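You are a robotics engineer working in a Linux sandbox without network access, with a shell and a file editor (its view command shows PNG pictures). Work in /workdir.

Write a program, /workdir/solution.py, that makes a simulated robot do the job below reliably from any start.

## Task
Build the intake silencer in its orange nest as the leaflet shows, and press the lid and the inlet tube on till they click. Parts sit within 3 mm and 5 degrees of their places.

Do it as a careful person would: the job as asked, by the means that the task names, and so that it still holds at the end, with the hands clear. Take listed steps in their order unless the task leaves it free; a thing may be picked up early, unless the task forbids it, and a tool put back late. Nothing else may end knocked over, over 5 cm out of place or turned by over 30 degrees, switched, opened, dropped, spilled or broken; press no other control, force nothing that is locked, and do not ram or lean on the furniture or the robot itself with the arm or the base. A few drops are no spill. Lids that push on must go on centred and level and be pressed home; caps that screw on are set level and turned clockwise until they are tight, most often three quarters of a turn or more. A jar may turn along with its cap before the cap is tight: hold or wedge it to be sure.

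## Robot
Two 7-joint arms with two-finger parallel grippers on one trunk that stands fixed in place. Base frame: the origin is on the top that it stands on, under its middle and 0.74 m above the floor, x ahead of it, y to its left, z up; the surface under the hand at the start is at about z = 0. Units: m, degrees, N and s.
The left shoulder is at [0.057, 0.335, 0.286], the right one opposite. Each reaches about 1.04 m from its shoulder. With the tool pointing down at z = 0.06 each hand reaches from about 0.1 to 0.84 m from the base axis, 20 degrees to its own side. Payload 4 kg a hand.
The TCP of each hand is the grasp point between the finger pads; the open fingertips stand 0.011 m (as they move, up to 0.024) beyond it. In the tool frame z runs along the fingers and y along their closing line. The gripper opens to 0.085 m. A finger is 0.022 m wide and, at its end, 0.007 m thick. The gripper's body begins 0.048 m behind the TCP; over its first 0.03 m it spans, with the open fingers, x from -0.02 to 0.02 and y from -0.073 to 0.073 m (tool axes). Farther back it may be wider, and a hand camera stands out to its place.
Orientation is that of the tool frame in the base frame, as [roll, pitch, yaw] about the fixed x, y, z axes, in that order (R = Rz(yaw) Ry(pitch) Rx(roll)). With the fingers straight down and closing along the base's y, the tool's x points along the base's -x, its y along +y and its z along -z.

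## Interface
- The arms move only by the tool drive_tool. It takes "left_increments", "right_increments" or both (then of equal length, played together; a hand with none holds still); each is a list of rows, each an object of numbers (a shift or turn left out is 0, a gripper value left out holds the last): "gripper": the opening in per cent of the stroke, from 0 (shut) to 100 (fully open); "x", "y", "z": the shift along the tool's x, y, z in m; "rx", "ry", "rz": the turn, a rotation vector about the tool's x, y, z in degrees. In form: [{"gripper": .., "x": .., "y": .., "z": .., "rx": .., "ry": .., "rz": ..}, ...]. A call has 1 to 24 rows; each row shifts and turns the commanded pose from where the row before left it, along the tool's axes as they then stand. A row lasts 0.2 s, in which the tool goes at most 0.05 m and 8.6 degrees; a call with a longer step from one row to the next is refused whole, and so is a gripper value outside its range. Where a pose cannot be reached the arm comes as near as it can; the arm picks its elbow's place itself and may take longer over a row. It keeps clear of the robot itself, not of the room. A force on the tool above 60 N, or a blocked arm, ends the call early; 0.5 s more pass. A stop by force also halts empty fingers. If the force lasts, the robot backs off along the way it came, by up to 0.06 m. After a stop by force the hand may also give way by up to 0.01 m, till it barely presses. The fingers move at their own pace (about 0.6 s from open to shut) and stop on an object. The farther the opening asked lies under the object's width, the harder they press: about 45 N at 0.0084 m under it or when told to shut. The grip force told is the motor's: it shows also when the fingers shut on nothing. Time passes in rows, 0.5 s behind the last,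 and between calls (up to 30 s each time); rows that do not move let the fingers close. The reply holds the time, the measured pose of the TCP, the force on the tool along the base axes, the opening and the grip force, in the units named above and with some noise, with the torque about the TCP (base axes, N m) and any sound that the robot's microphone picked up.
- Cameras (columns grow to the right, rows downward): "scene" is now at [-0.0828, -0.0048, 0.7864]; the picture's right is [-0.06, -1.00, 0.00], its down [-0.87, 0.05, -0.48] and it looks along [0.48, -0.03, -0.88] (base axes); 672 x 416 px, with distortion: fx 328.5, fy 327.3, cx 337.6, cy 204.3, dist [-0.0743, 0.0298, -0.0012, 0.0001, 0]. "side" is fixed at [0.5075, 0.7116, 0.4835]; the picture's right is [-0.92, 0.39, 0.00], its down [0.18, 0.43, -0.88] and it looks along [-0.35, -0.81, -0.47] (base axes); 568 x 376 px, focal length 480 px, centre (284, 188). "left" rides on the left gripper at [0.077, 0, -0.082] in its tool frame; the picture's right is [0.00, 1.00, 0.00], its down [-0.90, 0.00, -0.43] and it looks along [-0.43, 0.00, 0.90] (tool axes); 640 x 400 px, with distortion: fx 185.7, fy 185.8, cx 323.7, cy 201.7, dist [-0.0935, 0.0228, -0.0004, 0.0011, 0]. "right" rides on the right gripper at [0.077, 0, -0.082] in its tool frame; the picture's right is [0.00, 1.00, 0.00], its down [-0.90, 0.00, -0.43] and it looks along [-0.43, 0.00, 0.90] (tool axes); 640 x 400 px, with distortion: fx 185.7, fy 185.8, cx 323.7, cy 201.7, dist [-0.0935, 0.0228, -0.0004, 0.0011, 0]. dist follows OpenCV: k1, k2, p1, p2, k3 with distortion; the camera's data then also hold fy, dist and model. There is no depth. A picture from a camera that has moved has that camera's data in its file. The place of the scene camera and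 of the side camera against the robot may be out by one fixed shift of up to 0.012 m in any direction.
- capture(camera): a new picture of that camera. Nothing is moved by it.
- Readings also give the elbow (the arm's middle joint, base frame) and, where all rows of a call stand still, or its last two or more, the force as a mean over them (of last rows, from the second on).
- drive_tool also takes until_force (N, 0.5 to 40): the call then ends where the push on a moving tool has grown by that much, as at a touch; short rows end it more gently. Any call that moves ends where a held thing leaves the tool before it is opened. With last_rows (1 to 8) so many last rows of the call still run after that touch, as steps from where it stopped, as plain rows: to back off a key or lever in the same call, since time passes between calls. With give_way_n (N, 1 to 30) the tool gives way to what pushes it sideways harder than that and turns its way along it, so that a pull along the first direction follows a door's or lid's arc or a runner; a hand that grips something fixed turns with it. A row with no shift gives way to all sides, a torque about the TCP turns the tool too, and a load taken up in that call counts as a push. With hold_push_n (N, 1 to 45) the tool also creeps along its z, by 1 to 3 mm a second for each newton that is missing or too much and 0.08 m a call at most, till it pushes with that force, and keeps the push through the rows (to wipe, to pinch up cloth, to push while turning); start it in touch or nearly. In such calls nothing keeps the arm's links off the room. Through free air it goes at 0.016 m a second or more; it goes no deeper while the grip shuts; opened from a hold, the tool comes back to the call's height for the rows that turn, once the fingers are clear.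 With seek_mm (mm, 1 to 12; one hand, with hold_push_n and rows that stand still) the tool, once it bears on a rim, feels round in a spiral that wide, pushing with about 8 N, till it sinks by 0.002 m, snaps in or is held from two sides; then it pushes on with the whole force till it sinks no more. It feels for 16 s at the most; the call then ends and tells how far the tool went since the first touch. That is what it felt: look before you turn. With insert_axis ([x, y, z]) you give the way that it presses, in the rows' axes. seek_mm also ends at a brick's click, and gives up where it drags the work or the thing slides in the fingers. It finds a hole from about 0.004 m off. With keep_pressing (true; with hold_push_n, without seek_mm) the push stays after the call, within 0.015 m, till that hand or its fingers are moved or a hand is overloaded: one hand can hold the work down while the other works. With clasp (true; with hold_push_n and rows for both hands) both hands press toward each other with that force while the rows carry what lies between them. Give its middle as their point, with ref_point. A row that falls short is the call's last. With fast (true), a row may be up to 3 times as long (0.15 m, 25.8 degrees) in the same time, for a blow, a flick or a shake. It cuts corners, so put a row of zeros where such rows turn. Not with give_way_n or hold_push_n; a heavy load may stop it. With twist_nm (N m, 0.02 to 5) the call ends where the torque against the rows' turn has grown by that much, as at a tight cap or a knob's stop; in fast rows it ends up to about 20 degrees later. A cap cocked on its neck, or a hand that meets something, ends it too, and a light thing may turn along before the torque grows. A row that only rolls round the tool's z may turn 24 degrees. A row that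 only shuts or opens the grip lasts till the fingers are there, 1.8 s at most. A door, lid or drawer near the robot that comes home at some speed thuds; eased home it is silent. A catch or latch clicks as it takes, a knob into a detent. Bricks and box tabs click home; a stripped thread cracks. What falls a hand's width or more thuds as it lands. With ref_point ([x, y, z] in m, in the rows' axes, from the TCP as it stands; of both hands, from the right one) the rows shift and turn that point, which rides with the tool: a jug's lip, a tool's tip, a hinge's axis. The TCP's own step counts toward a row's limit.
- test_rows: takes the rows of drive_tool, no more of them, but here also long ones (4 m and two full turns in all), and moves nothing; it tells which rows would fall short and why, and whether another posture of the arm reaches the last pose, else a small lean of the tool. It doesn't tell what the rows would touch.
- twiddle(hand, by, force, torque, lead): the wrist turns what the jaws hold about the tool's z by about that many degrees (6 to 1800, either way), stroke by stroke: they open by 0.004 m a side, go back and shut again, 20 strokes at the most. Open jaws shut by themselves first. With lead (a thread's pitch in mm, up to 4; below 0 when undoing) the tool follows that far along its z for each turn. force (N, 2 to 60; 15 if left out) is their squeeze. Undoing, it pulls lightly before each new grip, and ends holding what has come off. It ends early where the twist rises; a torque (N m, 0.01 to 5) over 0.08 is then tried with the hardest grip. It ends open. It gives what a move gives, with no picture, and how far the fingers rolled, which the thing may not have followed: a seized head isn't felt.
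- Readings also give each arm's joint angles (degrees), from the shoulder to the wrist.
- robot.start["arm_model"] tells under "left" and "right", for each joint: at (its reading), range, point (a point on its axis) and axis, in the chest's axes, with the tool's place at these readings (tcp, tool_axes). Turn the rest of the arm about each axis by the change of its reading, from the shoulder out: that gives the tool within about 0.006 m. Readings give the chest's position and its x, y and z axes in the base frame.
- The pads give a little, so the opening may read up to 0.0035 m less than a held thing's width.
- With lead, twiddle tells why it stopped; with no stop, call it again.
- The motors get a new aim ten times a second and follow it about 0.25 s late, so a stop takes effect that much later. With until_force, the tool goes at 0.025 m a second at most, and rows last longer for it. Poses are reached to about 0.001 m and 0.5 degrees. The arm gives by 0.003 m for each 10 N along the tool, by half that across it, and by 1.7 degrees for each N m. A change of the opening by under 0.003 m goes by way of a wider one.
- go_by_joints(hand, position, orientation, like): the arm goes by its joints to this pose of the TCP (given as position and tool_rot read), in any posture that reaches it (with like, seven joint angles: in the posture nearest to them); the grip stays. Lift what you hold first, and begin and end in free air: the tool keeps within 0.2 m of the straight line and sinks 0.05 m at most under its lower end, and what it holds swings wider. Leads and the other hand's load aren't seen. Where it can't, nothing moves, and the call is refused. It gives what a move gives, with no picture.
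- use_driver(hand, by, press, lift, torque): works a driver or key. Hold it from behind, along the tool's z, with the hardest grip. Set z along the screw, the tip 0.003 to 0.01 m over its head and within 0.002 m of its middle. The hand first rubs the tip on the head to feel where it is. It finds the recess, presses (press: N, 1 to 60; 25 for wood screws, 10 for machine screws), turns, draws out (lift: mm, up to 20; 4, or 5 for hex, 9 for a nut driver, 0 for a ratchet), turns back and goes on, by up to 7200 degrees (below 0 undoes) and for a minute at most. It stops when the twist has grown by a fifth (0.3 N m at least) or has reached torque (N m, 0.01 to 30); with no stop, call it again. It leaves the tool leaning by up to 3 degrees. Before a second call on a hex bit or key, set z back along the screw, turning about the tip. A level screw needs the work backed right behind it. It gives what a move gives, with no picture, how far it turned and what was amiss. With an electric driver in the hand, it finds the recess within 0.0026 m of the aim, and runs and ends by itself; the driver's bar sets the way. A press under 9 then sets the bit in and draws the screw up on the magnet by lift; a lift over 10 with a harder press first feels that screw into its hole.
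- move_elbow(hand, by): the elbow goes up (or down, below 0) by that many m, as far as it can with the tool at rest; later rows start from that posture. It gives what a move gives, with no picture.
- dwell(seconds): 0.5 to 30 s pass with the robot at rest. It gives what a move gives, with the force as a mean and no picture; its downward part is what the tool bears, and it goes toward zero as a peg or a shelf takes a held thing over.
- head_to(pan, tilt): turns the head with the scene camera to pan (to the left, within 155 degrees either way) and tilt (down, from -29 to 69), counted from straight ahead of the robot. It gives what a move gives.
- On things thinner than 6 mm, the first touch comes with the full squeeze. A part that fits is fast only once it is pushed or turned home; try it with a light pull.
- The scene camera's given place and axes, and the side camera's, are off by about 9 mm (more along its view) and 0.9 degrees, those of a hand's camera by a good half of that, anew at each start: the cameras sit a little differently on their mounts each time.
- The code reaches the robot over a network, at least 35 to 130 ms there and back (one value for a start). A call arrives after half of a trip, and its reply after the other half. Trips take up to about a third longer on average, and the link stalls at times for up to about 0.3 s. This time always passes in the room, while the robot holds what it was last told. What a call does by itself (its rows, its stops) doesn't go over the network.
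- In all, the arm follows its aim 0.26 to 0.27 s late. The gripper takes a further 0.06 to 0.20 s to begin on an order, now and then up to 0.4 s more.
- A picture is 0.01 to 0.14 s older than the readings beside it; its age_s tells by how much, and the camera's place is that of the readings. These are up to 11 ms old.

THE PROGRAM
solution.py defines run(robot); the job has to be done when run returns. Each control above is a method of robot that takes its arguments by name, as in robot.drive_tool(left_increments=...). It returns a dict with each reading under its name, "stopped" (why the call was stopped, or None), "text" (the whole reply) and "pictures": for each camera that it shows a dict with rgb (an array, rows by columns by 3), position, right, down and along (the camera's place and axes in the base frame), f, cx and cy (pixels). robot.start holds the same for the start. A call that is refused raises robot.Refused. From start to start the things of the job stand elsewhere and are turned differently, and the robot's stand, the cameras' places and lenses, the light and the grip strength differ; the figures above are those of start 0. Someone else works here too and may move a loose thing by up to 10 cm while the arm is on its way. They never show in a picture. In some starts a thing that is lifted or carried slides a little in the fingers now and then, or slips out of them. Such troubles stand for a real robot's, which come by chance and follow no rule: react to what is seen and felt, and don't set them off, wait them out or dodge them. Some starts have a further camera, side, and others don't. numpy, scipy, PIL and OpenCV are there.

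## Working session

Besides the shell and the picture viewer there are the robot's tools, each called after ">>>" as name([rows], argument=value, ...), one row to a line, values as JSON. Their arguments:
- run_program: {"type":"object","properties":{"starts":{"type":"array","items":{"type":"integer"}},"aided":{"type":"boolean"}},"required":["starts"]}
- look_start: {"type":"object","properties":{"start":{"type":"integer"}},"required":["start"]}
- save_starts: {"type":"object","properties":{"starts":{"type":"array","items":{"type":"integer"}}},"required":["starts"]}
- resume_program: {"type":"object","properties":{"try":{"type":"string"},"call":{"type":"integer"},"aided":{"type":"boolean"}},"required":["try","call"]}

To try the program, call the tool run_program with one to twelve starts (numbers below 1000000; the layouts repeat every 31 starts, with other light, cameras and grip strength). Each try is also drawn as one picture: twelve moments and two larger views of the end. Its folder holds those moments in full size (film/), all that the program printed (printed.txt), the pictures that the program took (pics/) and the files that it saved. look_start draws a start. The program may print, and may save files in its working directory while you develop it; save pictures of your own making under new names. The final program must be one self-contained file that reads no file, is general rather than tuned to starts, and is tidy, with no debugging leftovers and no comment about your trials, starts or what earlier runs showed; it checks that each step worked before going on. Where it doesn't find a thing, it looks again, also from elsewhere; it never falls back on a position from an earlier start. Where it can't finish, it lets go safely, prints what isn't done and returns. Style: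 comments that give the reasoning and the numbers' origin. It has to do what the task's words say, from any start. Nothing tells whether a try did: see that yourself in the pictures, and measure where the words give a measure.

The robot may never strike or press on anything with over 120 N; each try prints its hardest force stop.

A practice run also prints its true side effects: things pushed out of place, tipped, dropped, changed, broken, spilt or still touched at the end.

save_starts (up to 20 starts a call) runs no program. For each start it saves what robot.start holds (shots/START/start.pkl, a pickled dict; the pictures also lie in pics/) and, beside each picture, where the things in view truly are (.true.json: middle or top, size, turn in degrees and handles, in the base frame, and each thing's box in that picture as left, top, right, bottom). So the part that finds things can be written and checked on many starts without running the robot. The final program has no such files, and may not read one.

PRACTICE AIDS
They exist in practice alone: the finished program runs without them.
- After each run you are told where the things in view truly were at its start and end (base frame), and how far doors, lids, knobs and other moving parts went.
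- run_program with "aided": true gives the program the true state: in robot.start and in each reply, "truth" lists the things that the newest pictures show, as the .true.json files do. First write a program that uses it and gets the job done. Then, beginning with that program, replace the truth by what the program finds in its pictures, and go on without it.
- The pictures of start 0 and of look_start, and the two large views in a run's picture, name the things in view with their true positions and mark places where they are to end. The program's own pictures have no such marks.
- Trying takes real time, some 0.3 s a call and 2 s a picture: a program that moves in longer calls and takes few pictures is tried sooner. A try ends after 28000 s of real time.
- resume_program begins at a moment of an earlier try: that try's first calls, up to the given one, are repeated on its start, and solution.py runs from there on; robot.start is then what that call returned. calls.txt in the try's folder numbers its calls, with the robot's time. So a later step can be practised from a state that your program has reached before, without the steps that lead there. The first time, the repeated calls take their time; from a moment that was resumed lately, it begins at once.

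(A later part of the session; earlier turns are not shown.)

>>> run_program(starts=[76,77,78,80,81,83,84,89,90,91], aided=true)

```text
start 76: the program ran to its end; ended at 831 s after 274 calls; force stops 0; side effects: none; picture: runs/018_start76/film.png
truly, at the start (base frame, m): silencer bowl middle [0.191, -0.119, 0.013], turned 27.0 degrees; slotted core middle [0.276, -0.01, 0.028], turned -135.0 degrees; pleated element middle [0.28, 0.149, 0.016], turned -67.0 degrees; silencer lid middle [0.183, -0.231, 0.019], turned -157.0 degrees; inlet tube middle [0.284, -0.174, 0.023], turned -45.0 degrees; leaflet middle [0.583, -0.072, 0.133], turned -83.0 degrees; white peg board middle [0.37, -0.19, 0.009], turned -90.0 degrees
truly, at the end (base frame, m): silencer bowl middle [0.32, -0.001, 0.023], turned 30.0 degrees; slotted core middle [0.32, -0.001, 0.032], turned 145.0 degrees; pleated element middle [0.28, 0.149, 0.016], turned -67.0 degrees; silencer lid middle [0.183, -0.231, 0.019], turned -157.0 degrees; inlet tube middle [0.284, -0.174, 0.023], turned -45.0 degrees; white peg board middle [0.37, -0.19, 0.009], turned -90.0 degrees
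ore at [189.0, -1.0, 8.0] tilt 90 err [-0.5, -0.9, 0.0] t90 s0.70
#187 ends kept
#188 PICK left core at [189.0, -1.0, 8.0] tilt 90 err [-0.5, -0.9, 0.0] t90 yaw/lean [59.0, 55.0] direct 20.0
#191 hover s0.72 [-0.2, -0.4, 0.0]
#202 DROPPED core off 7.2 now [-7.0, 4.0, 30.0] tilt 41
trouble: forced drop
#210 identify core [318.0, -19.0, 15.0] | core at [313.0, 3.0, 30.0] tilt 40 err [0.3, -0.8, 0.2] t41 s0.68
#213 identify core [318.0, -19.0, 15.0] | core at [313.0, 3.0, 30.0] tilt 40 err [0.4, -0.7, -0.2] t41 s0.61
#213 ends FLIPPED
#214 PICK left core at [313.0, 3.0, 30.0] tilt 140 err [0.4, -0.7, -0.2] t41 yaw/lean [148.0, -45.0] RELAY 4.0
#216 hover s0.53 [2.5, -1.4, 0.0]
   #221 t705.7 ('until_force', 3) [185.8, 0.5, 30.0] excess -5.6 F [-0.4, 0.4, 1.4] gap 16.0 touch
#230 identify core [190.0, -1.0, 8.0] | core at [189.0, -1.0, 8.0] tilt 90 err [0.3, -0.6, 0.0] t90 s0.64; lid at [308.0, -6.0, 32.0] tilt 0 err [125.4, 225.1, 13.3] t0 s0.46
#233 identify core [190.0, -1.0, 8.0] | core at [189.0, -0.0, 8.0] tilt 90 err [-0.1, -0.4, 0.0] t90 s0.56; lid at [307.0, -4.0, 32.0] tilt 0 err [124.3, 226.8, 13.3] t0 s0.41
#233 ends kept
#234 PICK left core at [189.0, -0.0, 8.0] tilt 90 err [-0.1, -0.4, 0.0] t90 yaw/lean [164.0, 0.0] RELAY 20.0
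#236 hover s0.72 [0.8, -0.3, 0.0]
   #242 t777.6 ('until_force', 3) [188.3, -76.4, 25.5] excess -7.1 F [-0.3, -0.3, 1.3] gap 16.0 touch
#251 identify core [181.0, -80.0, 7.0] | core at [180.0, -81.0, 8.0] tilt 90 err [-0.7, -0.1, 0.0] t90 s0.76; tube at [283.0, -175.0, 23.0] tilt 0 err [-1.1, -0.9, 0.0] t0 s0.74
#254 identify core [181.0, -80.0, 7.0] | core at [180.0, -81.0, 8.0] tilt 90 err [-0.6, -0.2, 0.0] t90 s0.72
#254 ends kept
#255 PICK left core at [180.0, -81.0, 8.0] tilt 90 err [-0.6, -0.2, 0.0] t90 yaw/lean [29.0, 45.0] direct 20.0
#257 hover s0.73 [-0.2, -0.4, 0.0]
#263 grip core gap 15.6 slide 0.0 true [0.4, -0.7, 0.2] 1
   #264 t815.7 ('until_force', 4) [306.4, -14.8, 53.5] excess -0.5 F [-0.5, 0.2, 0.6] gap 15.6 touch
#272 confirm flat core at [319.0, -2.0, 32.0] tilt 0 err [-0.8, -1.0, 0.0] t0 off home [-0.7, -1.7, 0.0] s0.68
#272 confirm free core at [319.0, -2.0, 33.0] tilt 1 err [-0.8, -1.2, 1.4] t0 off home [-0.6, -1.9, 1.4] s0.76
#272 confirm flat bowl at [320.0, -1.0, 22.0] tilt 0 err [-0.4, -0.2, -0.8] t0 off home [-0.2, -0.9, 0.0] s0.52
the core is seated
FINAL core 0 [0.32, -0.001, 0.032]
stopped: Stuck('test ends here')
not done: element, lid, tube
END calls 274 pictures 60 cpu 544 sim [831.0]
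END

start 77: the program ran to its end; ended at 4287 s after 962 calls; force stops 0; side effects: none; picture: runs/018_start77/film.png
truly, at the start (base frame, m): silencer bowl middle [0.368, 0.307, 0.013], turned -21.0 degrees; slotted core middle [0.41, 0.114, 0.018], turned -29.0 degrees; pleated element middle [0.273, 0.25, 0.016], turned -90.0 degrees; silencer lid middle [0.191, -0.123, 0.019], turned 176.0 degrees; inlet tube middle [0.108, 0.156, 0.023], turned 60.0 degrees; blue elements bin middle [0.58, 0.72, 0.045], turned -88.0 degrees; white peg board middle [0.32, -0.09, 0.009], turned -90.0 degrees; leaflet middle [0.579, 0.186, 0.133], turned -91.0 degrees
truly, at the end (base frame, m): silencer bowl middle [0.271, 0.1, 0.023], turned -19.0 degrees; slotted core middle [0.274, 0.096, 0.027], turned 132.0 degrees; pleated element middle [0.273, 0.25, 0.016], turned -90.0 degrees; silencer lid middle [0.191, -0.123, 0.019], turned 176.0 degrees; inlet tube middle [0.108, 0.156, 0.023], turned 60.0 degrees; leaflet middle [0.579, 0.186, 0.133], turned -91.0 degrees; white peg board middle [0.32, -0.09, 0.009], turned -90.0 degrees
0, -60.0, 20.0] tilt 90 err [58.6, -156.2, -7.0] t90 s0.45
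#892 head element at [278.0, 259.0, 15.0] tilt 0 err [5.4, 9.4, -0.8] t0 s0.83; tube at [104.0, 163.0, 23.0] tilt 0 err [-3.6, 7.4, 0.0] t0 s0.78; lid at [186.0, -125.0, 18.0] tilt 0 err [-4.6, -1.6, -0.8] t0 s0.76; core at [668.0, 459.0, 18.0] tilt 0 err [394.4, 363.4, -9.0] t90 s0.66
#899 identify core [309.0, -63.0, 30.0] | lid at [192.0, -124.0, 18.0] tilt 0 err [0.8, -1.3, -0.8] t0 s0.69; core at [327.0, -70.0, 20.0] tilt 90 err [53.4, -165.6, -7.0] t90 s0.37
#905 identify core [508.0, 387.0, 18.0] | core at [495.0, 381.0, 8.0] tilt 90 err [220.7, 284.8, -19.0] t90 s0.39
#909 head element at [266.0, 257.0, 15.0] tilt 0 err [-6.6, 7.4, -0.8] t0 s0.80; tube at [96.0, 163.0, 23.0] tilt 0 err [-11.6, 7.4, 0.0] t0 s0.79; lid at [178.0, -123.0, 18.0] tilt 0 err [-12.6, 0.4, -0.8] t0 s0.78; core at [646.0, 449.0, 18.0] tilt 0 err [372.4, 353.4, -9.0] t90 s0.67
#916 identify core [286.0, -39.0, 18.0] | lid at [192.0, -124.0, 18.0] tilt 0 err [0.5, -1.2, -0.8] t0 s0.83; core at [343.0, -120.0, 30.0] tilt 0 err [69.2, -215.6, 3.0] t90 s0.39
#920 head lid at [182.0, -127.0, 18.0] tilt 0 err [-8.6, -3.6, -0.8] t0 s0.81; element at [274.0, 255.0, 15.0] tilt 0 err [1.4, 5.4, -0.8] t0 s0.81; tube at [102.0, 161.0, 23.0] tilt 0 err [-5.6, 5.4, 0.0] t0 s0.76; core at [662.0, 449.0, 18.0] tilt 0 err [388.4, 353.4, -9.0] t90 s0.68
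#927 identify core [301.0, -118.0, 30.0] | lid at [191.0, -124.0, 18.0] tilt 0 err [0.3, -1.0, -0.8] t0 s0.65; core at [326.0, -75.0, 20.0] tilt 90 err [52.4, -171.2, -7.0] t90 s0.38
#935 identify core [270.0, 99.0, 25.0] | core at [274.0, 95.0, 27.0] tilt 91 err [0.4, -0.6, 0.3] t90 s0.64
#938 identify core [270.0, 99.0, 25.0] | core at [274.0, 95.0, 27.0] tilt 92 err [0.3, -0.6, 0.1] t90 s0.62
#938 ends kept
trouble: no grasp for the core
#946 identify core [274.0, 95.0, 27.0] | core at [275.0, 97.0, 34.0] tilt 59 err [0.9, 0.9, 7.4] t90 s0.58
#949 identify core [274.0, 95.0, 27.0] | core at [274.0, 96.0, 27.0] tilt 90 err [0.3, 0.0, 0.0] t90 s0.62
#949 ends kept
trouble: no grasp for the core
#957 identify core [274.0, 96.0, 27.0] | core at [274.0, 95.0, 27.0] tilt 92 err [0.2, -0.9, 0.0] t90 s0.62
#960 identify core [274.0, 96.0, 27.0] | core at [274.0, 95.0, 27.0] tilt 90 err [0.3, -0.9, -0.3] t90 s0.61
#960 ends FLIPPED
trouble: no grasp for the core
stopped: Stuck('the core would not go in')
not done: core, element, lid, tube
END calls 962 pictures 262 cpu 4253 sim [4287.4]
END

start 78: the program ran to its end; ended at 2469 s after 428 calls; force stops 0; side effects: none; picture: runs/018_start78/film.png
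truly, at the start (base frame, m): silencer bowl middle [0.244, 0.231, 0.013], turned -118.0 degrees; slotted core middle [0.197, 0.119, 0.018], turned 166.0 degrees; pleated element middle [0.361, 0.17, 0.016], turned -44.0 degrees; silencer lid middle [0.101, 0.106, 0.019], turned 145.0 degrees; inlet tube middle [0.332, -0.037, 0.023], turned 18.0 degrees; leaflet middle [0.572, 0.104, 0.133], turned -85.0 degrees; white peg board middle [0.32, -0.14, 0.009], turned -90.0 degrees; blue elements bin middle [0.58, 0.67, 0.045], turned -88.0 degrees
truly, at the end (base frame, m): silencer bowl middle [0.27, 0.05, 0.023], turned -118.0 degrees; slotted core middle [0.268, 0.055, 0.027], turned 112.0 degrees; pleated element middle [0.361, 0.17, 0.016], turned -44.0 degrees; silencer lid middle [0.101, 0.106, 0.019], turned 145.0 degrees; inlet tube middle [0.332, -0.037, 0.023], turned 18.0 degrees; white peg board middle [0.32, -0.14, 0.009], turned -90.0 degrees; leaflet middle [0.572, 0.104, 0.133], turned -85.0 degrees
0.0, 170.0, 15.0] tilt 0 err [-0.9, -0.5, -0.8] t0 s0.85; tube at [332.0, -38.0, 23.0] tilt 0 err [0.3, -0.6, 0.0] t0 s0.72; core at [267.0, 55.0, 27.0] tilt 89 err [-0.5, -0.4, 0.5] t90 s0.65
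#381 identify core [266.0, 57.0, 32.0] | element at [360.0, 170.0, 15.0] tilt 0 err [-0.9, -0.4, -0.8] t0 s0.85; tube at [332.0, -38.0, 23.0] tilt 0 err [0.3, -0.6, 0.0] t0 s0.72; core at [268.0, 55.0, 27.0] tilt 89 err [-0.5, -0.4, 0.4] t90 s0.64
#381 ends FLIPPED
trouble: no grasp for the core
#389 identify core [268.0, 55.0, 27.0] | tube at [333.0, -36.0, 23.0] tilt 0 err [1.5, 0.9, 0.0] t0 s0.72; core at [266.0, 56.0, 31.0] tilt 113 err [-1.8, 1.1, 3.7] t90 s0.68
#392 identify core [268.0, 55.0, 27.0] | tube at [334.0, -36.0, 23.0] tilt 0 err [1.8, 0.7, 0.0] t0 s0.73; core at [266.0, 56.0, 30.0] tilt 112 err [-1.8, 0.9, 3.3] t90 s0.60
#392 ends kept
trouble: no grasp for the core
#401 identify core [266.0, 56.0, 30.0] | element at [360.0, 170.0, 15.0] tilt 0 err [-1.0, -0.3, -0.8] t0 s0.84; tube at [332.0, -38.0, 23.0] tilt 0 err [0.2, -0.7, 0.0] t0 s0.78; core at [267.0, 55.0, 28.0] tilt 89 err [-0.8, -0.4, 0.7] t90 s0.65
#404 identify core [266.0, 56.0, 30.0] | element at [360.0, 170.0, 15.0] tilt 0 err [-1.0, -0.3, -0.8] t0 s0.83; tube at [332.0, -38.0, 23.0] tilt 0 err [0.3, -0.8, 0.0] t0 s0.74; core at [267.0, 55.0, 27.0] tilt 88 err [-0.6, -0.3, 0.3] t90 s0.63
#404 ends FLIPPED
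trouble: no grasp for the core
#412 identify core [267.0, 55.0, 27.0] | tube at [333.0, -36.0, 23.0] tilt 0 err [1.4, 0.7, 0.0] t0 s0.72; core at [267.0, 55.0, 27.0] tilt 31 err [-1.2, 0.0, -0.5] t90 s0.58
#415 identify core [267.0, 55.0, 27.0] | tube at [333.0, -36.0, 23.0] tilt 0 err [1.3, 0.8, 0.0] t0 s0.71; core at [268.0, 55.0, 28.0] tilt 88 err [-0.4, 0.5, 0.6] t90 s0.60
#415 ends FLIPPED
trouble: no grasp for the core
#423 identify core [268.0, 55.0, 28.0] | element at [360.0, 170.0, 15.0] tilt 0 err [-1.0, -0.5, -0.8] t0 s0.86; tube at [332.0, -38.0, 23.0] tilt 0 err [0.2, -0.6, 0.0] t0 s0.78; core at [269.0, 55.0, 28.0] tilt 93 err [1.3, 0.2, 0.8] t90 s0.62
#426 identify core [268.0, 55.0, 28.0] | element at [360.0, 170.0, 15.0] tilt 0 err [-0.9, -0.4, -0.8] t0 s0.85; tube at [332.0, -38.0, 23.0] tilt 0 err [0.2, -0.6, 0.0] t0 s0.78; core at [267.0, 55.0, 27.0] tilt 91 err [-0.6, -0.5, 0.2] t90 s0.61
#426 ends kept
trouble: no grasp for the core
stopped: Stuck('the core would not go in')
not done: core, element, lid, tube
END calls 428 pictures 114 cpu 2951 sim [2468.9]
END

start 80: the program ran to its end; ended at 4830 s after 1030 calls; force stops 0; side effects: none; picture: runs/018_start80/film.png
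truly, at the start (base frame, m): silencer bowl middle [0.181, 0.124, 0.013], turned 117.0 degrees; slotted core middle [0.325, 0.144, 0.018], turned -1.0 degrees; pleated element middle [0.478, 0.168, 0.016], turned 124.0 degrees; silencer lid middle [0.451, 0.085, 0.019], turned -75.0 degrees; inlet tube middle [0.488, 0.005, 0.023], turned 55.0 degrees; leaflet middle [0.64, 0.064, 0.133], turned -95.0 degrees; white peg board middle [0.37, -0.14, 0.009], turned -90.0 degrees; blue elements bin middle [0.63, 0.67, 0.045], turned -88.0 degrees
truly, at the end (base frame, m): silencer bowl middle [0.319, 0.05, 0.023], turned 117.0 degrees; slotted core middle [0.321, 0.053, 0.027], turned 164.0 degrees; pleated element middle [0.478, 0.168, 0.016], turned 124.0 degrees; silencer lid middle [0.451, 0.085, 0.019], turned -75.0 degrees; inlet tube middle [0.488, 0.005, 0.023], turned 55.0 degrees; white peg board middle [0.37, -0.14, 0.009], turned -90.0 degrees
 [494.0, 6.0, 23.0] tilt 0 err [5.5, 0.9, 0.0] t0 s0.79; element at [480.0, 170.0, 15.0] tilt 0 err [1.5, 1.9, -0.8] t0 s0.76; core at [538.0, -134.0, 18.0] tilt 0 err [216.5, -187.1, -9.0] t90 s0.44
#963 identify core [372.0, -84.0, 30.0] | core at [338.0, 40.0, 22.0] tilt 90 err [16.8, -12.8, -5.0] t90 s0.66
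#969 identify core [338.0, 40.0, 22.0] | lid at [450.0, 85.0, 18.0] tilt 0 err [-1.1, -0.1, -0.8] t0 s0.79; core at [320.0, 52.0, 28.0] tilt 89 err [-0.7, -0.5, 0.7] t90 s0.57
#972 identify core [338.0, 40.0, 22.0] | lid at [450.0, 85.0, 18.0] tilt 0 err [-1.0, -0.0, -0.8] t0 s0.82; core at [320.0, 53.0, 27.0] tilt 90 err [-0.8, -0.0, -0.0] t90 s0.52
#976 head lid at [452.0, 84.0, 18.0] tilt 0 err [0.5, -1.1, -0.8] t0 s0.82; tube at [492.0, 4.0, 23.0] tilt 0 err [3.5, -1.1, 0.0] t0 s0.79; element at [478.0, 168.0, 15.0] tilt 0 err [-0.5, -0.1, -0.8] t0 s0.76; core at [28.0, 386.0, 18.0] tilt 0 err [-293.5, 332.9, -9.0] t90 s0.44
#983 identify core [320.0, 50.0, 25.0] | core at [320.0, 54.0, 32.0] tilt 105 err [-0.6, 0.9, 4.7] t90 s0.61
#986 identify core [320.0, 50.0, 25.0] | core at [320.0, 53.0, 28.0] tilt 90 err [-0.7, -0.1, 0.6] t90 s0.55
#986 ends FLIPPED
trouble: no grasp for the core
#994 identify core [320.0, 53.0, 28.0] | core at [320.0, 53.0, 28.0] tilt 101 err [-0.8, 0.3, 1.0] t90 s0.67
#997 identify core [320.0, 53.0, 28.0] | core at [320.0, 54.0, 27.0] tilt 88 err [-0.6, 0.9, 0.3] t90 s0.57
#997 ends FLIPPED
trouble: no grasp for the core
#1006 identify core [320.0, 54.0, 27.0] | core at [320.0, 53.0, 32.0] tilt 98 err [-0.7, 0.0, 4.9] t90 s0.59
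#1009 identify core [320.0, 54.0, 27.0] | core at [320.0, 53.0, 26.0] tilt 85 err [-1.4, 0.0, -1.1] t90 s0.54
#1012 head lid at [452.0, 86.0, 18.0] tilt 0 err [0.5, 0.9, -0.8] t0 s0.84; tube at [492.0, 4.0, 23.0] tilt 0 err [3.5, -1.1, 0.0] t0 s0.79; element at [478.0, 168.0, 15.0] tilt 0 err [-0.5, -0.1, -0.8] t0 s0.77; core at [22.0, 308.0, 18.0] tilt 0 err [-299.5, 254.9, -9.0] t90 s0.43
#1019 identify core [356.0, -110.0, 30.0] | core at [289.0, -7.0, 18.0] tilt 90 err [-31.8, -60.3, -9.0] t90 s0.50
#1025 identify core [289.0, -7.0, 18.0] | core at [322.0, 56.0, 29.0] tilt 104 err [0.9, 2.6, 2.0] t90 s0.65
#1028 identify core [289.0, -7.0, 18.0] | core at [321.0, 55.0, 27.0] tilt 90 err [-0.1, 1.9, 0.3] t90 s0.64
#1028 ends FLIPPED
trouble: no grasp for the core
stopped: Stuck('the core would not go in')
not done: core, element, lid, tube
END calls 1030 pictures 288 cpu 5111 sim [4830.4]
END

start 81: the program ran to its end; ended at 573 s after 216 calls; force stops 0; side effects: none; picture: runs/018_start81/film.png
truly, at the start (base frame, m): silencer bowl middle [0.381, 0.316, 0.013], turned -113.0 degrees; slotted core middle [0.202, -0.032, 0.018], turned -14.0 degrees; pleated element middle [0.231, 0.187, 0.016], turned 139.0 degrees; silencer lid middle [0.446, 0.103, 0.019], turned -20.0 degrees; inlet tube middle [0.486, -0.158, 0.023], turned -58.0 degrees; leaflet middle [0.626, 0.12, 0.133], turned -88.0 degrees; white peg board middle [0.37, -0.14, 0.009], turned -90.0 degrees
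truly, at the end (base frame, m): silencer bowl middle [0.32, 0.049, 0.023], turned -112.0 degrees; slotted core middle [0.32, 0.049, 0.032], turned 37.0 degrees; pleated element middle [0.231, 0.187, 0.016], turned 139.0 degrees; silencer lid middle [0.446, 0.103, 0.019], turned -20.0 degrees; inlet tube middle [0.486, -0.158, 0.023], turned -58.0 degrees; white peg board middle [0.37, -0.14, 0.009], turned -90.0 degrees; leaflet middle [0.626, 0.12, 0.133], turned -88.0 degrees
 err [-0.6, 0.2, 0.0] t90 s0.61
#128 ends kept
#129 PICK left core at [209.0, -140.0, 8.0] tilt 90 err [-0.6, 0.2, 0.0] t90 yaw/lean [180.0, 45.0] direct 20.0
#131 hover s0.69 [0.3, 0.2, 0.0]
#142 DROPPED core off 12.1 now [30.0, -120.0, 8.0] tilt 90
trouble: forced drop
#150 identify core [338.0, 33.0, 15.0] | lid at [445.0, 103.0, 18.0] tilt 0 err [-1.3, -0.4, -0.8] t0 s0.77; core at [348.0, -70.0, 8.0] tilt 90 err [-0.7, 0.1, 0.0] t90 s0.56
#156 identify core [348.0, -70.0, 8.0] | core at [368.0, -96.0, 20.0] tilt 90 err [19.0, -25.8, 12.0] t90 s0.40
#159 head element at [229.0, 184.0, 15.0] tilt 0 err [-1.8, -2.8, -0.8] t0 s0.78; tube at [489.0, -160.0, 23.0] tilt 0 err [3.2, -1.8, 0.0] t0 s0.78; lid at [445.0, 102.0, 18.0] tilt 0 err [-0.8, -0.8, -0.8] t0 s0.72; core at [25.0, 310.0, 18.0] tilt 0 err [-323.8, 380.2, 10.0] t90 s0.46
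#166 identify core [341.0, -67.0, 30.0] | core at [348.0, -70.0, 8.0] tilt 90 err [-0.8, -0.3, 0.0] t90 s0.68; lid at [323.0, 40.0, 32.0] tilt 0 err [-123.0, -63.0, 13.3] t0 s0.41
#169 identify core [341.0, -67.0, 30.0] | core at [348.0, -70.0, 8.0] tilt 90 err [-0.8, -0.3, 0.0] t90 s0.65; lid at [323.0, 40.0, 32.0] tilt 0 err [-122.6, -62.8, 13.3] t0 s0.42
#172 ends kept
#173 PICK left core at [348.0, -70.0, 8.0] tilt 90 err [-0.8, -0.3, 0.0] t90 yaw/lean [277.0, 20.0] RELAY 20.0
#175 hover s0.56 [-0.2, 0.0, 0.0]
   #181 t501.4 ('until_force', 3) [226.1, -114.3, 28.9] excess -6.1 F [1.1, 0.4, 1.0] gap 36.1 touch
#192 identify core [225.0, -114.0, 8.0] | core at [226.0, -116.0, 8.0] tilt 95 err [-0.2, -1.3, 0.4] t90 s0.71
#195 identify core [225.0, -114.0, 8.0] | core at [226.0, -115.0, 8.0] tilt 90 err [-0.2, 0.5, 0.0] t90 s0.67
#195 ends kept
#196 PICK right core at [226.0, -115.0, 8.0] tilt 90 err [-0.2, 0.5, 0.0] t90 yaw/lean [-89.0, -45.0] direct 20.0
#199 hover s0.62 [0.4, -2.6, 0.0]
#205 grip core gap 16.0 slide 0.0 true [0.3, 0.5, 0.1] 0
   #206 t558.0 ('until_force', 4) [324.7, 32.2, 54.2] excess 0.3 F [0.1, 0.3, 0.7] gap 16.0 touch
#214 confirm flat core at [320.0, 49.0, 32.0] tilt 0 err [-0.4, 0.2, 0.0] t0 off home [-0.1, -0.9, 0.0] s0.77
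#214 confirm free core at [320.0, 50.0, 34.0] tilt 2 err [0.1, 0.7, 1.9] t0 off home [0.4, -0.4, 1.9] s0.78
#214 confirm flat bowl at [321.0, 52.0, 22.0] tilt 0 err [0.8, 2.5, -0.8] t0 off home [1.2, 1.4, 0.0] s0.50
the core is seated
FINAL core 0 [0.32, 0.049, 0.032]
stopped: Stuck('test ends here')
not done: element, lid, tube
END calls 216 pictures 51 cpu 313 sim [572.9]
END

start 83: the program ran to its end; ended at 670 s after 233 calls; force stops 0; side effects: none; picture: runs/018_start83/film.png
truly, at the start (base frame, m): silencer bowl middle [0.24, 0.029, 0.013], turned 168.0 degrees; slotted core middle [0.256, -0.122, 0.018], turned 58.0 degrees; pleated element middle [0.286, 0.173, 0.016], turned 11.0 degrees; silencer lid middle [0.17, 0.124, 0.019], turned -139.0 degrees; inlet tube middle [0.304, -0.414, 0.023], turned -145.0 degrees; white peg board middle [0.37, -0.24, 0.009], turned -90.0 degrees; leaflet middle [0.622, -0.049, 0.133], turned -93.0 degrees
truly, at the end (base frame, m): silencer bowl middle [0.321, -0.05, 0.023], turned 166.0 degrees; slotted core middle [0.321, -0.05, 0.032], turned 33.0 degrees; pleated element middle [0.286, 0.173, 0.016], turned 11.0 degrees; silencer lid middle [0.17, 0.124, 0.019], turned -139.0 degrees; inlet tube middle [0.304, -0.414, 0.023], turned -145.0 degrees; white peg board middle [0.37, -0.24, 0.009], turned -90.0 degrees
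416.0, 113.0, 8.0] | element at [285.0, 172.0, 15.0] tilt 0 err [-0.9, -0.5, -0.8] t0 s0.77; core at [415.0, 113.0, 8.0] tilt 90 err [0.1, -0.1, 0.0] t90 s0.67
#155 ends kept
#156 PICK right core at [415.0, 113.0, 8.0] tilt 90 err [0.1, -0.1, 0.0] t90 yaw/lean [-15.0, 0.0] RELAY 20.0
#158 hover s0.85 [0.2, 0.3, 0.0]
   #163 t486.8 ('until_force', 3) [407.9, 110.3, 27.6] excess -5.7 F [-0.4, 0.2, 0.6] gap 16.1 touch
#175 identify core [415.0, 114.0, 8.0] | element at [285.0, 172.0, 15.0] tilt 0 err [-1.0, -0.6, -0.8] t0 s0.84; core at [416.0, 114.0, 8.0] tilt 90 err [1.2, 0.4, 0.0] t90 s0.65
#178 identify core [415.0, 114.0, 8.0] | element at [285.0, 172.0, 15.0] tilt 0 err [-1.1, -0.7, -0.8] t0 s0.85; core at [416.0, 114.0, 8.0] tilt 90 err [1.2, 0.3, 0.0] t90 s0.63
#181 ends kept
#182 PICK left core at [416.0, 114.0, 8.0] tilt 90 err [1.2, 0.3, 0.0] t90 yaw/lean [210.0, 45.0] direct 20.0
#185 hover s0.70 [0.1, 0.2, 0.0]
#196 DROPPED core off 23.8 now [20.0, 105.0, 8.0] tilt 90
trouble: forced drop
#204 identify core [345.0, -32.0, 15.0] | core at [341.0, 57.0, 8.0] tilt 90 err [-0.4, 2.0, 0.0] t90 s0.67; lid at [327.0, -56.0, 32.0] tilt 0 err [156.8, -180.0, 13.3] t0 s0.44
#210 identify core [341.0, 57.0, 8.0] | element at [285.0, 173.0, 15.0] tilt 0 err [-1.2, -0.0, -0.8] t0 s0.83; core at [341.0, 55.0, 8.0] tilt 90 err [0.2, 0.3, 0.0] t90 s0.73; lid at [327.0, -41.0, 32.0] tilt 0 err [157.2, -165.3, 13.3] t0 s0.45
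#213 identify core [341.0, 57.0, 8.0] | element at [285.0, 173.0, 15.0] tilt 0 err [-1.4, 0.0, -0.8] t0 s0.83; core at [341.0, 55.0, 8.0] tilt 90 err [0.2, 0.1, 0.0] t90 s0.65; lid at [327.0, -40.0, 32.0] tilt 0 err [156.9, -164.4, 13.3] t0 s0.48
#213 ends kept
#214 PICK left core at [341.0, 55.0, 8.0] tilt 90 err [0.2, 0.1, 0.0] t90 yaw/lean [261.0, 45.0] direct 20.0
#216 hover s0.70 [0.1, 0.0, 0.0]
#222 grip core gap 15.3 slide 0.0 true [0.9, 0.0, -0.4] 2
   #223 t655.2 ('until_force', 4) [338.4, -54.9, 53.4] excess 0.4 F [-0.9, 0.2, 0.6] gap 15.3 touch
#231 confirm flat core at [322.0, -50.0, 32.0] tilt 0 err [1.1, -0.0, 0.0] t0 off home [1.3, -0.0, 0.0] s0.88
#231 confirm free core at [322.0, -50.0, 32.0] tilt 1 err [1.2, -0.0, 0.3] t0 off home [1.4, -0.0, 0.3] s0.87
#231 confirm flat bowl at [322.0, -50.0, 22.0] tilt 0 err [0.5, -0.2, -0.8] t0 off home [0.7, -0.2, 0.0] s0.53
the core is seated
FINAL core 0 [0.321, -0.05, 0.032]
stopped: Stuck('test ends here')
not done: element, lid, tube
END calls 233 pictures 53 cpu 404 sim [669.9]
END

start 84: the program ran to its end; ended at 403 s after 168 calls; force stops 0; side effects: none; picture: runs/018_start84/film.png
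truly, at the start (base frame, m): silencer bowl middle [0.249, 0.096, 0.013], turned 94.0 degrees; slotted core middle [0.178, -0.005, 0.018], turned -134.0 degrees; pleated element middle [0.245, -0.211, 0.016], turned -52.0 degrees; silencer lid middle [0.123, -0.197, 0.019], turned -95.0 degrees; inlet tube middle [0.302, -0.23, 0.023], turned -36.0 degrees; leaflet middle [0.529, 0.073, 0.133], turned -77.0 degrees; white peg board middle [0.37, -0.24, 0.009], turned -90.0 degrees
truly, at the end (base frame, m): silencer bowl middle [0.319, -0.05, 0.023], turned 94.0 degrees; slotted core middle [0.319, -0.05, 0.032], turned 21.0 degrees; pleated element middle [0.245, -0.211, 0.016], turned -52.0 degrees; silencer lid middle [0.123, -0.197, 0.019], turned -95.0 degrees; inlet tube middle [0.302, -0.23, 0.023], turned -36.0 degrees; white peg board middle [0.37, -0.24, 0.009], turned -90.0 degrees; leaflet middle [0.529, 0.073, 0.133], turned -77.0 degrees
ft core at [178.0, -5.0, 18.0] tilt 0 err [0.1, 0.4, 0.0] t0 yaw/lean [165.0, 0.0] direct 20.0
#70 hover s0.79 [0.4, 0.2, 0.0]
#80 DROPPED core off 25.6 now [112.0, -19.0, 8.0] tilt 90
trouble: forced drop
#88 identify core [344.0, -60.0, 15.0] | core at [432.0, -69.0, 8.0] tilt 90 err [0.3, 0.4, 0.0] t90 s0.73; lid at [328.0, -52.0, 32.0] tilt 0 err [205.3, 145.2, 13.3] t0 s0.44
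#94 identify core [432.0, -69.0, 8.0] | core at [432.0, -69.0, 8.0] tilt 90 err [0.1, 0.2, 0.0] t90 s0.63; lid at [329.0, -58.0, 32.0] tilt 0 err [206.0, 139.2, 13.3] t0 s0.43
#97 identify core [432.0, -69.0, 8.0] | core at [432.0, -69.0, 8.0] tilt 90 err [-0.1, 0.1, 0.0] t90 s0.61; lid at [329.0, -58.0, 32.0] tilt 0 err [205.8, 139.3, 13.3] t0 s0.45
#97 ends kept
#98 PICK left core at [432.0, -69.0, 8.0] tilt 90 err [-0.1, 0.1, 0.0] t90 yaw/lean [175.0, 45.0] direct 20.0
#101 hover s0.68 [0.7, -0.2, 0.0]
#112 DROPPED core off 23.4 now [-23.0, 44.0, 22.0] tilt 108
trouble: forced drop
#120 identify core [292.0, -39.0, 15.0] | core at [297.0, -6.0, 22.0] tilt 111 err [-0.3, -0.2, 0.2] t108 s0.73
#123 identify core [292.0, -39.0, 15.0] | core at [297.0, -6.0, 22.0] tilt 110 err [-0.3, -0.4, 0.4] t108 s0.68
#123 ends kept
#124 PICK left core at [297.0, -6.0, 22.0] tilt 110 err [-0.3, -0.4, 0.4] t108 yaw/lean [-60.0, -20.0] RELAY 20.0
#126 hover s0.78 [0.2, -0.1, 0.0]
   #132 t326.1 ('until_force', 3) [278.3, 103.8, 27.3] excess -5.7 F [-0.4, 0.8, 0.3] gap 15.5 touch
#141 identify core [278.0, 105.0, 8.0] | core at [279.0, 106.0, 8.0] tilt 90 err [-0.2, 0.5, 0.0] t90 s0.72
#144 identify core [278.0, 105.0, 8.0] | core at [279.0, 106.0, 8.0] tilt 90 err [-0.2, 0.5, 0.0] t90 s0.68
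#148 ends kept
#149 PICK left core at [279.0, 106.0, 8.0] tilt 90 err [-0.2, 0.5, 0.0] t90 yaw/lean [256.0, 45.0] direct 20.0
#151 hover s0.62 [0.1, 0.7, 0.0]
#157 grip core gap 15.9 slide 0.0 true [-0.7, -0.2, -0.0] 1
   #158 t387.6 ('until_force', 4) [310.1, -66.5, 52.8] excess 0.0 F [-0.3, -0.1, -0.4] gap 15.9 touch
#166 confirm flat core at [319.0, -49.0, 32.0] tilt 0 err [-0.2, 0.6, 0.0] t0 off home [-1.2, 0.2, 0.0] s0.74
#166 confirm free core at [319.0, -49.0, 32.0] tilt 0 err [-0.4, 0.8, -0.5] t0 off home [-1.4, 0.4, -0.5] s0.76
#166 confirm flat bowl at [320.0, -50.0, 22.0] tilt 0 err [0.5, -0.1, -0.8] t0 off home [-0.4, -0.5, 0.0] s0.52
the core is seated
FINAL core 0 [0.319, -0.05, 0.032]
stopped: Stuck('test ends here')
not done: element, lid, tube
END calls 168 pictures 38 cpu 190 sim [402.6]
END

start 89: the program ran to its end; ended at 2113 s after 348 calls; force stops 0; side effects: none; picture: runs/018_start89/film.png
truly, at the start (base frame, m): silencer bowl middle [0.319, 0.378, 0.013], turned -129.0 degrees; slotted core middle [0.386, -0.06, 0.018], turned 177.0 degrees; pleated element middle [0.238, 0.145, 0.016], turned -162.0 degrees; silencer lid middle [0.45, 0.077, 0.019], turned 31.0 degrees; inlet tube middle [0.458, -0.082, 0.023], turned -16.0 degrees; white peg board middle [0.37, -0.14, 0.009], turned -90.0 degrees; leaflet middle [0.611, 0.09, 0.133], turned -90.0 degrees
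truly, at the end (base frame, m): silencer bowl middle [0.321, 0.05, 0.023], turned -129.0 degrees; slotted core middle [0.328, 0.037, 0.036], turned 173.0 degrees; pleated element middle [0.238, 0.145, 0.016], turned -162.0 degrees; silencer lid middle [0.45, 0.077, 0.019], turned 31.0 degrees; inlet tube middle [0.458, -0.082, 0.023], turned -16.0 degrees; white peg board middle [0.37, -0.14, 0.009], turned -90.0 degrees
0, 15.0] tilt 0 err [-0.3, 1.1, -0.8] t0 s0.75
#299 identify core [327.0, 37.0, 36.0] | core at [328.0, 36.0, 36.0] tilt 17 err [-0.5, -0.7, -0.1] t17 s0.80; lid at [450.0, 76.0, 18.0] tilt 0 err [-0.4, -1.0, -0.8] t0 s0.79; element at [238.0, 146.0, 15.0] tilt 0 err [0.1, 0.8, -0.8] t0 s0.75
#299 ends FLIPPED
trouble: no grasp for the core
#308 identify core [328.0, 36.0, 36.0] | lid at [450.0, 79.0, 18.0] tilt 0 err [-0.1, 1.5, -0.8] t0 s0.88; core at [328.0, 37.0, 35.0] tilt 17 err [-0.4, 0.0, -0.9] t17 s0.84; element at [237.0, 145.0, 15.0] tilt 0 err [-1.2, 0.3, -0.8] t0 s0.78
#311 identify core [328.0, 36.0, 36.0] | lid at [450.0, 78.0, 18.0] tilt 0 err [-0.2, 1.5, -0.8] t0 s0.87; core at [328.0, 37.0, 35.0] tilt 17 err [-0.5, 0.0, -0.5] t17 s0.82; element at [237.0, 145.0, 15.0] tilt 0 err [-1.2, 0.2, -0.8] t0 s0.81
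#311 ends FLIPPED
trouble: no grasp for the core
#319 identify core [328.0, 37.0, 35.0] | element at [237.0, 146.0, 15.0] tilt 0 err [-0.5, 1.0, -0.8] t0 s0.78; core at [328.0, 36.0, 36.0] tilt 16 err [-0.4, -0.9, 0.4] t17 s0.78; lid at [450.0, 76.0, 18.0] tilt 0 err [-0.4, -0.9, -0.8] t0 s0.78
#322 identify core [328.0, 37.0, 35.0] | lid at [450.0, 76.0, 18.0] tilt 0 err [-0.3, -0.8, -0.8] t0 s0.80; core at [327.0, 36.0, 36.0] tilt 17 err [-0.6, -0.6, -0.4] t17 s0.79; element at [238.0, 146.0, 15.0] tilt 0 err [-0.1, 0.7, -0.8] t0 s0.78
#322 ends FLIPPED
trouble: no grasp for the core
#331 identify core [327.0, 36.0, 36.0] | lid at [450.0, 78.0, 18.0] tilt 0 err [-0.1, 1.5, -0.8] t0 s0.86; core at [327.0, 37.0, 36.0] tilt 17 err [-0.5, 0.2, -0.4] t17 s0.85
#334 identify core [327.0, 36.0, 36.0] | lid at [450.0, 79.0, 18.0] tilt 0 err [-0.1, 1.5, -0.8] t0 s0.87; core at [327.0, 37.0, 36.0] tilt 17 err [-0.6, 0.3, -0.3] t17 s0.83
#334 ends FLIPPED
trouble: no grasp for the core
#342 identify core [327.0, 37.0, 36.0] | core at [328.0, 36.0, 36.0] tilt 17 err [-0.4, -0.7, 0.4] t17 s0.80; lid at [450.0, 76.0, 18.0] tilt 0 err [-0.3, -0.8, -0.8] t0 s0.80; element at [238.0, 146.0, 15.0] tilt 0 err [-0.5, 1.3, -0.8] t0 s0.80
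#345 identify core [327.0, 37.0, 36.0] | core at [327.0, 36.0, 36.0] tilt 17 err [-0.5, -0.6, 0.1] t17 s0.80; lid at [450.0, 76.0, 18.0] tilt 0 err [-0.2, -0.8, -0.8] t0 s0.77; element at [238.0, 146.0, 15.0] tilt 0 err [-0.1, 1.0, -0.8] t0 s0.76
#345 ends FLIPPED
trouble: no grasp for the core
stopped: Stuck('the core would not go in')
not done: core, element, lid, tube
END calls 348 pictures 89 cpu 2173 sim [2113.0]
END

start 90: the program ran to its end; ended at 401 s after 192 calls; force stops 0; side effects: none; picture: runs/018_start90/film.png
truly, at the start (base frame, m): silencer bowl middle [0.054, -0.12, 0.013], turned 64.0 degrees; slotted core middle [0.406, -0.003, 0.018], turned 58.0 degrees; pleated element middle [0.219, 0.062, 0.016], turned 45.0 degrees; silencer lid middle [0.33, -0.432, 0.019], turned -179.0 degrees; inlet tube middle [0.1, -0.216, 0.023], turned 147.0 degrees; leaflet middle [0.562, 0.006, 0.133], turned -96.0 degrees; white peg board middle [0.32, -0.29, 0.009], turned -90.0 degrees
truly, at the end (base frame, m): silencer bowl middle [0.134, -0.104, 0.013], turned 118.0 degrees; slotted core middle [0.406, -0.003, 0.018], turned 58.0 degrees; pleated element middle [0.219, 0.062, 0.016], turned 45.0 degrees; silencer lid middle [0.33, -0.432, 0.019], turned -179.0 degrees; inlet tube middle [0.1, -0.216, 0.023], turned 147.0 degrees; white peg board middle [0.32, -0.29, 0.009], turned -90.0 degrees; blue elements bin middle [0.58, 0.52, 0.045], turned -88.0 degrees
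.83; tube at [93.0, -222.0, 23.0] tilt 0 err [-6.7, -5.9, 0.0] t0 s0.83; bowl at [257.0, -104.0, 22.0] tilt 0 err [123.3, 0.1, 9.2] t180 s0.18
#78 head lid at [321.0, -434.0, 18.0] tilt 0 err [-8.7, -1.9, -0.8] t0 s0.86; core at [405.0, 2.0, 18.0] tilt 0 err [-0.7, 5.1, 0.0] t0 s0.81; element at [209.0, 70.0, 15.0] tilt 0 err [-9.7, 8.1, -0.8] t0 s0.71; bowl at [257.0, -100.0, 22.0] tilt 0 err [123.3, 4.1, 9.2] t180 s0.17
#80 head lid at [323.0, -438.0, 18.0] tilt 0 err [-6.7, -5.9, -0.8] t0 s0.86; element at [215.0, 68.0, 15.0] tilt 0 err [-3.7, 6.1, -0.8] t0 s0.85; tube at [89.0, -216.0, 23.0] tilt 0 err [-10.7, 0.1, 0.0] t0 s0.84; core at [407.0, 0.0, 18.0] tilt 0 err [1.3, 3.1, 0.0] t0 s0.84; bowl at [257.0, -94.0, 22.0] tilt 0 err [123.3, 10.1, 9.2] t180 s0.18
#87 identify bowl [318.0, -296.0, 25.0] | lid at [332.0, -431.0, 18.0] tilt 0 err [1.8, 0.8, -0.8] t0 s0.62
#94 identify bowl [430.0, -99.0, 20.0] | core at [406.0, -2.0, 18.0] tilt 0 err [-0.3, 0.6, 0.0] t0 s0.80; bowl at [308.0, -94.0, 38.0] tilt 90 err [173.7, 9.6, 25.0] t180 s0.32
#101 identify bowl [350.0, 39.0, 20.0] | core at [406.0, -2.0, 18.0] tilt 0 err [0.5, 1.2, 0.0] t0 s0.90; element at [219.0, 61.0, 15.0] tilt 0 err [-0.2, -0.6, -0.8] t0 s0.79
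#108 identify bowl [190.0, 39.0, 20.0] | element at [219.0, 63.0, 15.0] tilt 0 err [0.4, 0.8, -0.8] t0 s0.84
#118 identify bowl [110.0, -99.0, 20.0] | tube at [99.0, -216.0, 23.0] tilt 0 err [-1.0, 0.3, 0.0] t0 s0.78
#125 identify bowl [190.0, -238.0, 20.0] | tube at [99.0, -215.0, 23.0] tilt 0 err [-0.8, 0.7, 0.0] t0 s0.67; core at [311.0, -260.0, 30.0] tilt 0 err [-95.4, -257.3, 12.0] t0 s0.41; bowl at [140.0, -117.0, 28.0] tilt 90 err [5.6, -12.6, 15.0] t180 s0.40
#134 identify bowl [350.0, -238.0, 20.0] | bowl at [303.0, -133.0, 38.0] tilt 90 err [169.1, -28.9, 25.0] t180 s0.37
#141 identify bowl [430.0, 178.0, 20.0] | 
#148 identify bowl [270.0, 221.0, 20.0] | 
#155 identify bowl [110.0, 178.0, 20.0] | 
#161 identify bowl [-7.0, 61.0, 20.0] | 
#169 identify bowl [-7.0, -259.0, 20.0] | tube at [101.0, -214.0, 23.0] tilt 0 err [0.8, 1.6, 0.0] t0 s0.78
#176 identify bowl [270.0, -419.0, 20.0] | lid at [331.0, -431.0, 18.0] tilt 0 err [1.1, 1.1, -0.8] t0 s0.75
#183 identify bowl [430.0, -377.0, 20.0] | lid at [331.0, -432.0, 18.0] tilt 0 err [1.1, -0.4, -0.8] t0 s0.66
#190 identify bowl [547.0, -259.0, 20.0] | 
stopped: Stuck('the bowl was not found')
not done: bowl, core, element, lid, tube
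END calls 192 pictures 51 cpu 157 sim [401.4]
END

start 91: the program ran to its end; ended at 2073 s after 344 calls; force stops 0; side effects: none; picture: runs/018_start91/film.png
truly, at the start (base frame, m): silencer bowl middle [0.303, 0.333, 0.013], turned -54.0 degrees; slotted core middle [0.164, -0.11, 0.018], turned -112.0 degrees; pleated element middle [0.109, 0.075, 0.016], turned 164.0 degrees; silencer lid middle [0.141, -0.003, 0.019], turned -113.0 degrees; inlet tube middle [0.264, -0.004, 0.023], turned -177.0 degrees; leaflet middle [0.552, 0.08, 0.133], turned -80.0 degrees; white peg board middle [0.32, -0.09, 0.009], turned -90.0 degrees; blue elements bin middle [0.58, 0.72, 0.045], turned -88.0 degrees
truly, at the end (base frame, m): silencer bowl middle [0.271, 0.1, 0.023], turned -55.0 degrees; slotted core middle [0.269, 0.093, 0.031], turned -55.0 degrees; pleated element middle [0.109, 0.075, 0.016], turned 164.0 degrees; silencer lid middle [0.141, -0.003, 0.019], turned -113.0 degrees; inlet tube middle [0.264, -0.004, 0.023], turned -177.0 degrees; leaflet middle [0.552, 0.08, 0.133], turned -80.0 degrees; white peg board middle [0.32, -0.09, 0.009], turned -90.0 degrees
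fy core [268.0, 93.0, 31.0] | core at [269.0, 93.0, 31.0] tilt 46 err [-0.0, 0.5, -0.5] t46 s0.74; tube at [264.0, -4.0, 23.0] tilt 0 err [0.5, 0.4, 0.0] t0 s0.64
#287 identify core [268.0, 93.0, 31.0] | core at [269.0, 94.0, 31.0] tilt 45 err [-0.1, 0.6, 0.0] t46 s0.66; tube at [264.0, -4.0, 23.0] tilt 0 err [0.3, 0.0, 0.0] t0 s0.60
#287 ends FLIPPED
trouble: no grasp for the core
#295 identify core [269.0, 94.0, 31.0] | tube at [262.0, -3.0, 23.0] tilt 0 err [-2.0, 0.7, 0.0] t0 s0.81; core at [268.0, 93.0, 31.0] tilt 46 err [-0.8, 0.3, 0.5] t46 s0.77
#298 identify core [269.0, 94.0, 31.0] | tube at [262.0, -3.0, 23.0] tilt 0 err [-1.9, 0.6, 0.0] t0 s0.72; core at [268.0, 93.0, 31.0] tilt 46 err [-0.8, 0.4, 0.0] t46 s0.70
#298 ends FLIPPED
trouble: no grasp for the core
#306 identify core [268.0, 93.0, 31.0] | core at [269.0, 94.0, 31.0] tilt 46 err [-0.1, 0.8, -0.4] t46 s0.74; tube at [265.0, -4.0, 23.0] tilt 0 err [0.7, 0.3, 0.0] t0 s0.66
#309 identify core [268.0, 93.0, 31.0] | tube at [265.0, -4.0, 23.0] tilt 0 err [0.6, 0.1, 0.0] t0 s0.66; core at [269.0, 94.0, 31.0] tilt 46 err [-0.1, 0.8, 0.1] t46 s0.61
#309 ends FLIPPED
trouble: no grasp for the core
#317 identify core [269.0, 94.0, 31.0] | core at [268.0, 94.0, 31.0] tilt 46 err [-1.1, 0.6, 0.0] t46 s0.75; tube at [262.0, -3.0, 23.0] tilt 0 err [-2.3, 0.7, 0.0] t0 s0.74
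#320 identify core [269.0, 94.0, 31.0] | tube at [262.0, -4.0, 23.0] tilt 0 err [-2.1, 0.5, 0.0] t0 s0.70; core at [268.0, 93.0, 31.0] tilt 46 err [-1.0, 0.5, 0.1] t46 s0.67
#320 ends FLIPPED
trouble: no grasp for the core
#328 identify core [268.0, 93.0, 31.0] | core at [269.0, 94.0, 31.0] tilt 46 err [-0.1, 0.5, -0.3] t46 s0.78; tube at [265.0, -3.0, 23.0] tilt 0 err [0.8, 0.7, 0.0] t0 s0.65
#331 identify core [268.0, 93.0, 31.0] | core at [269.0, 94.0, 31.0] tilt 45 err [-0.2, 0.6, 0.0] t46 s0.68; tube at [265.0, -3.0, 23.0] tilt 0 err [0.6, 0.6, 0.0] t0 s0.66
#331 ends FLIPPED
trouble: no grasp for the core
#339 identify core [269.0, 94.0, 31.0] | tube at [262.0, -3.0, 23.0] tilt 0 err [-2.1, 0.7, 0.0] t0 s0.75; core at [268.0, 93.0, 31.0] tilt 46 err [-0.9, 0.4, -0.0] t46 s0.74
#342 identify core [269.0, 94.0, 31.0] | tube at [262.0, -4.0, 23.0] tilt 0 err [-1.9, 0.5, 0.0] t0 s0.71; core at [268.0, 93.0, 31.0] tilt 46 err [-0.9, 0.4, -0.1] t46 s0.68
#342 ends FLIPPED
trouble: no grasp for the core
stopped: Stuck('the core would not go in')
not done: core, element, lid, tube
END calls 344 pictures 91 cpu 2437 sim [2072.7]
END
```

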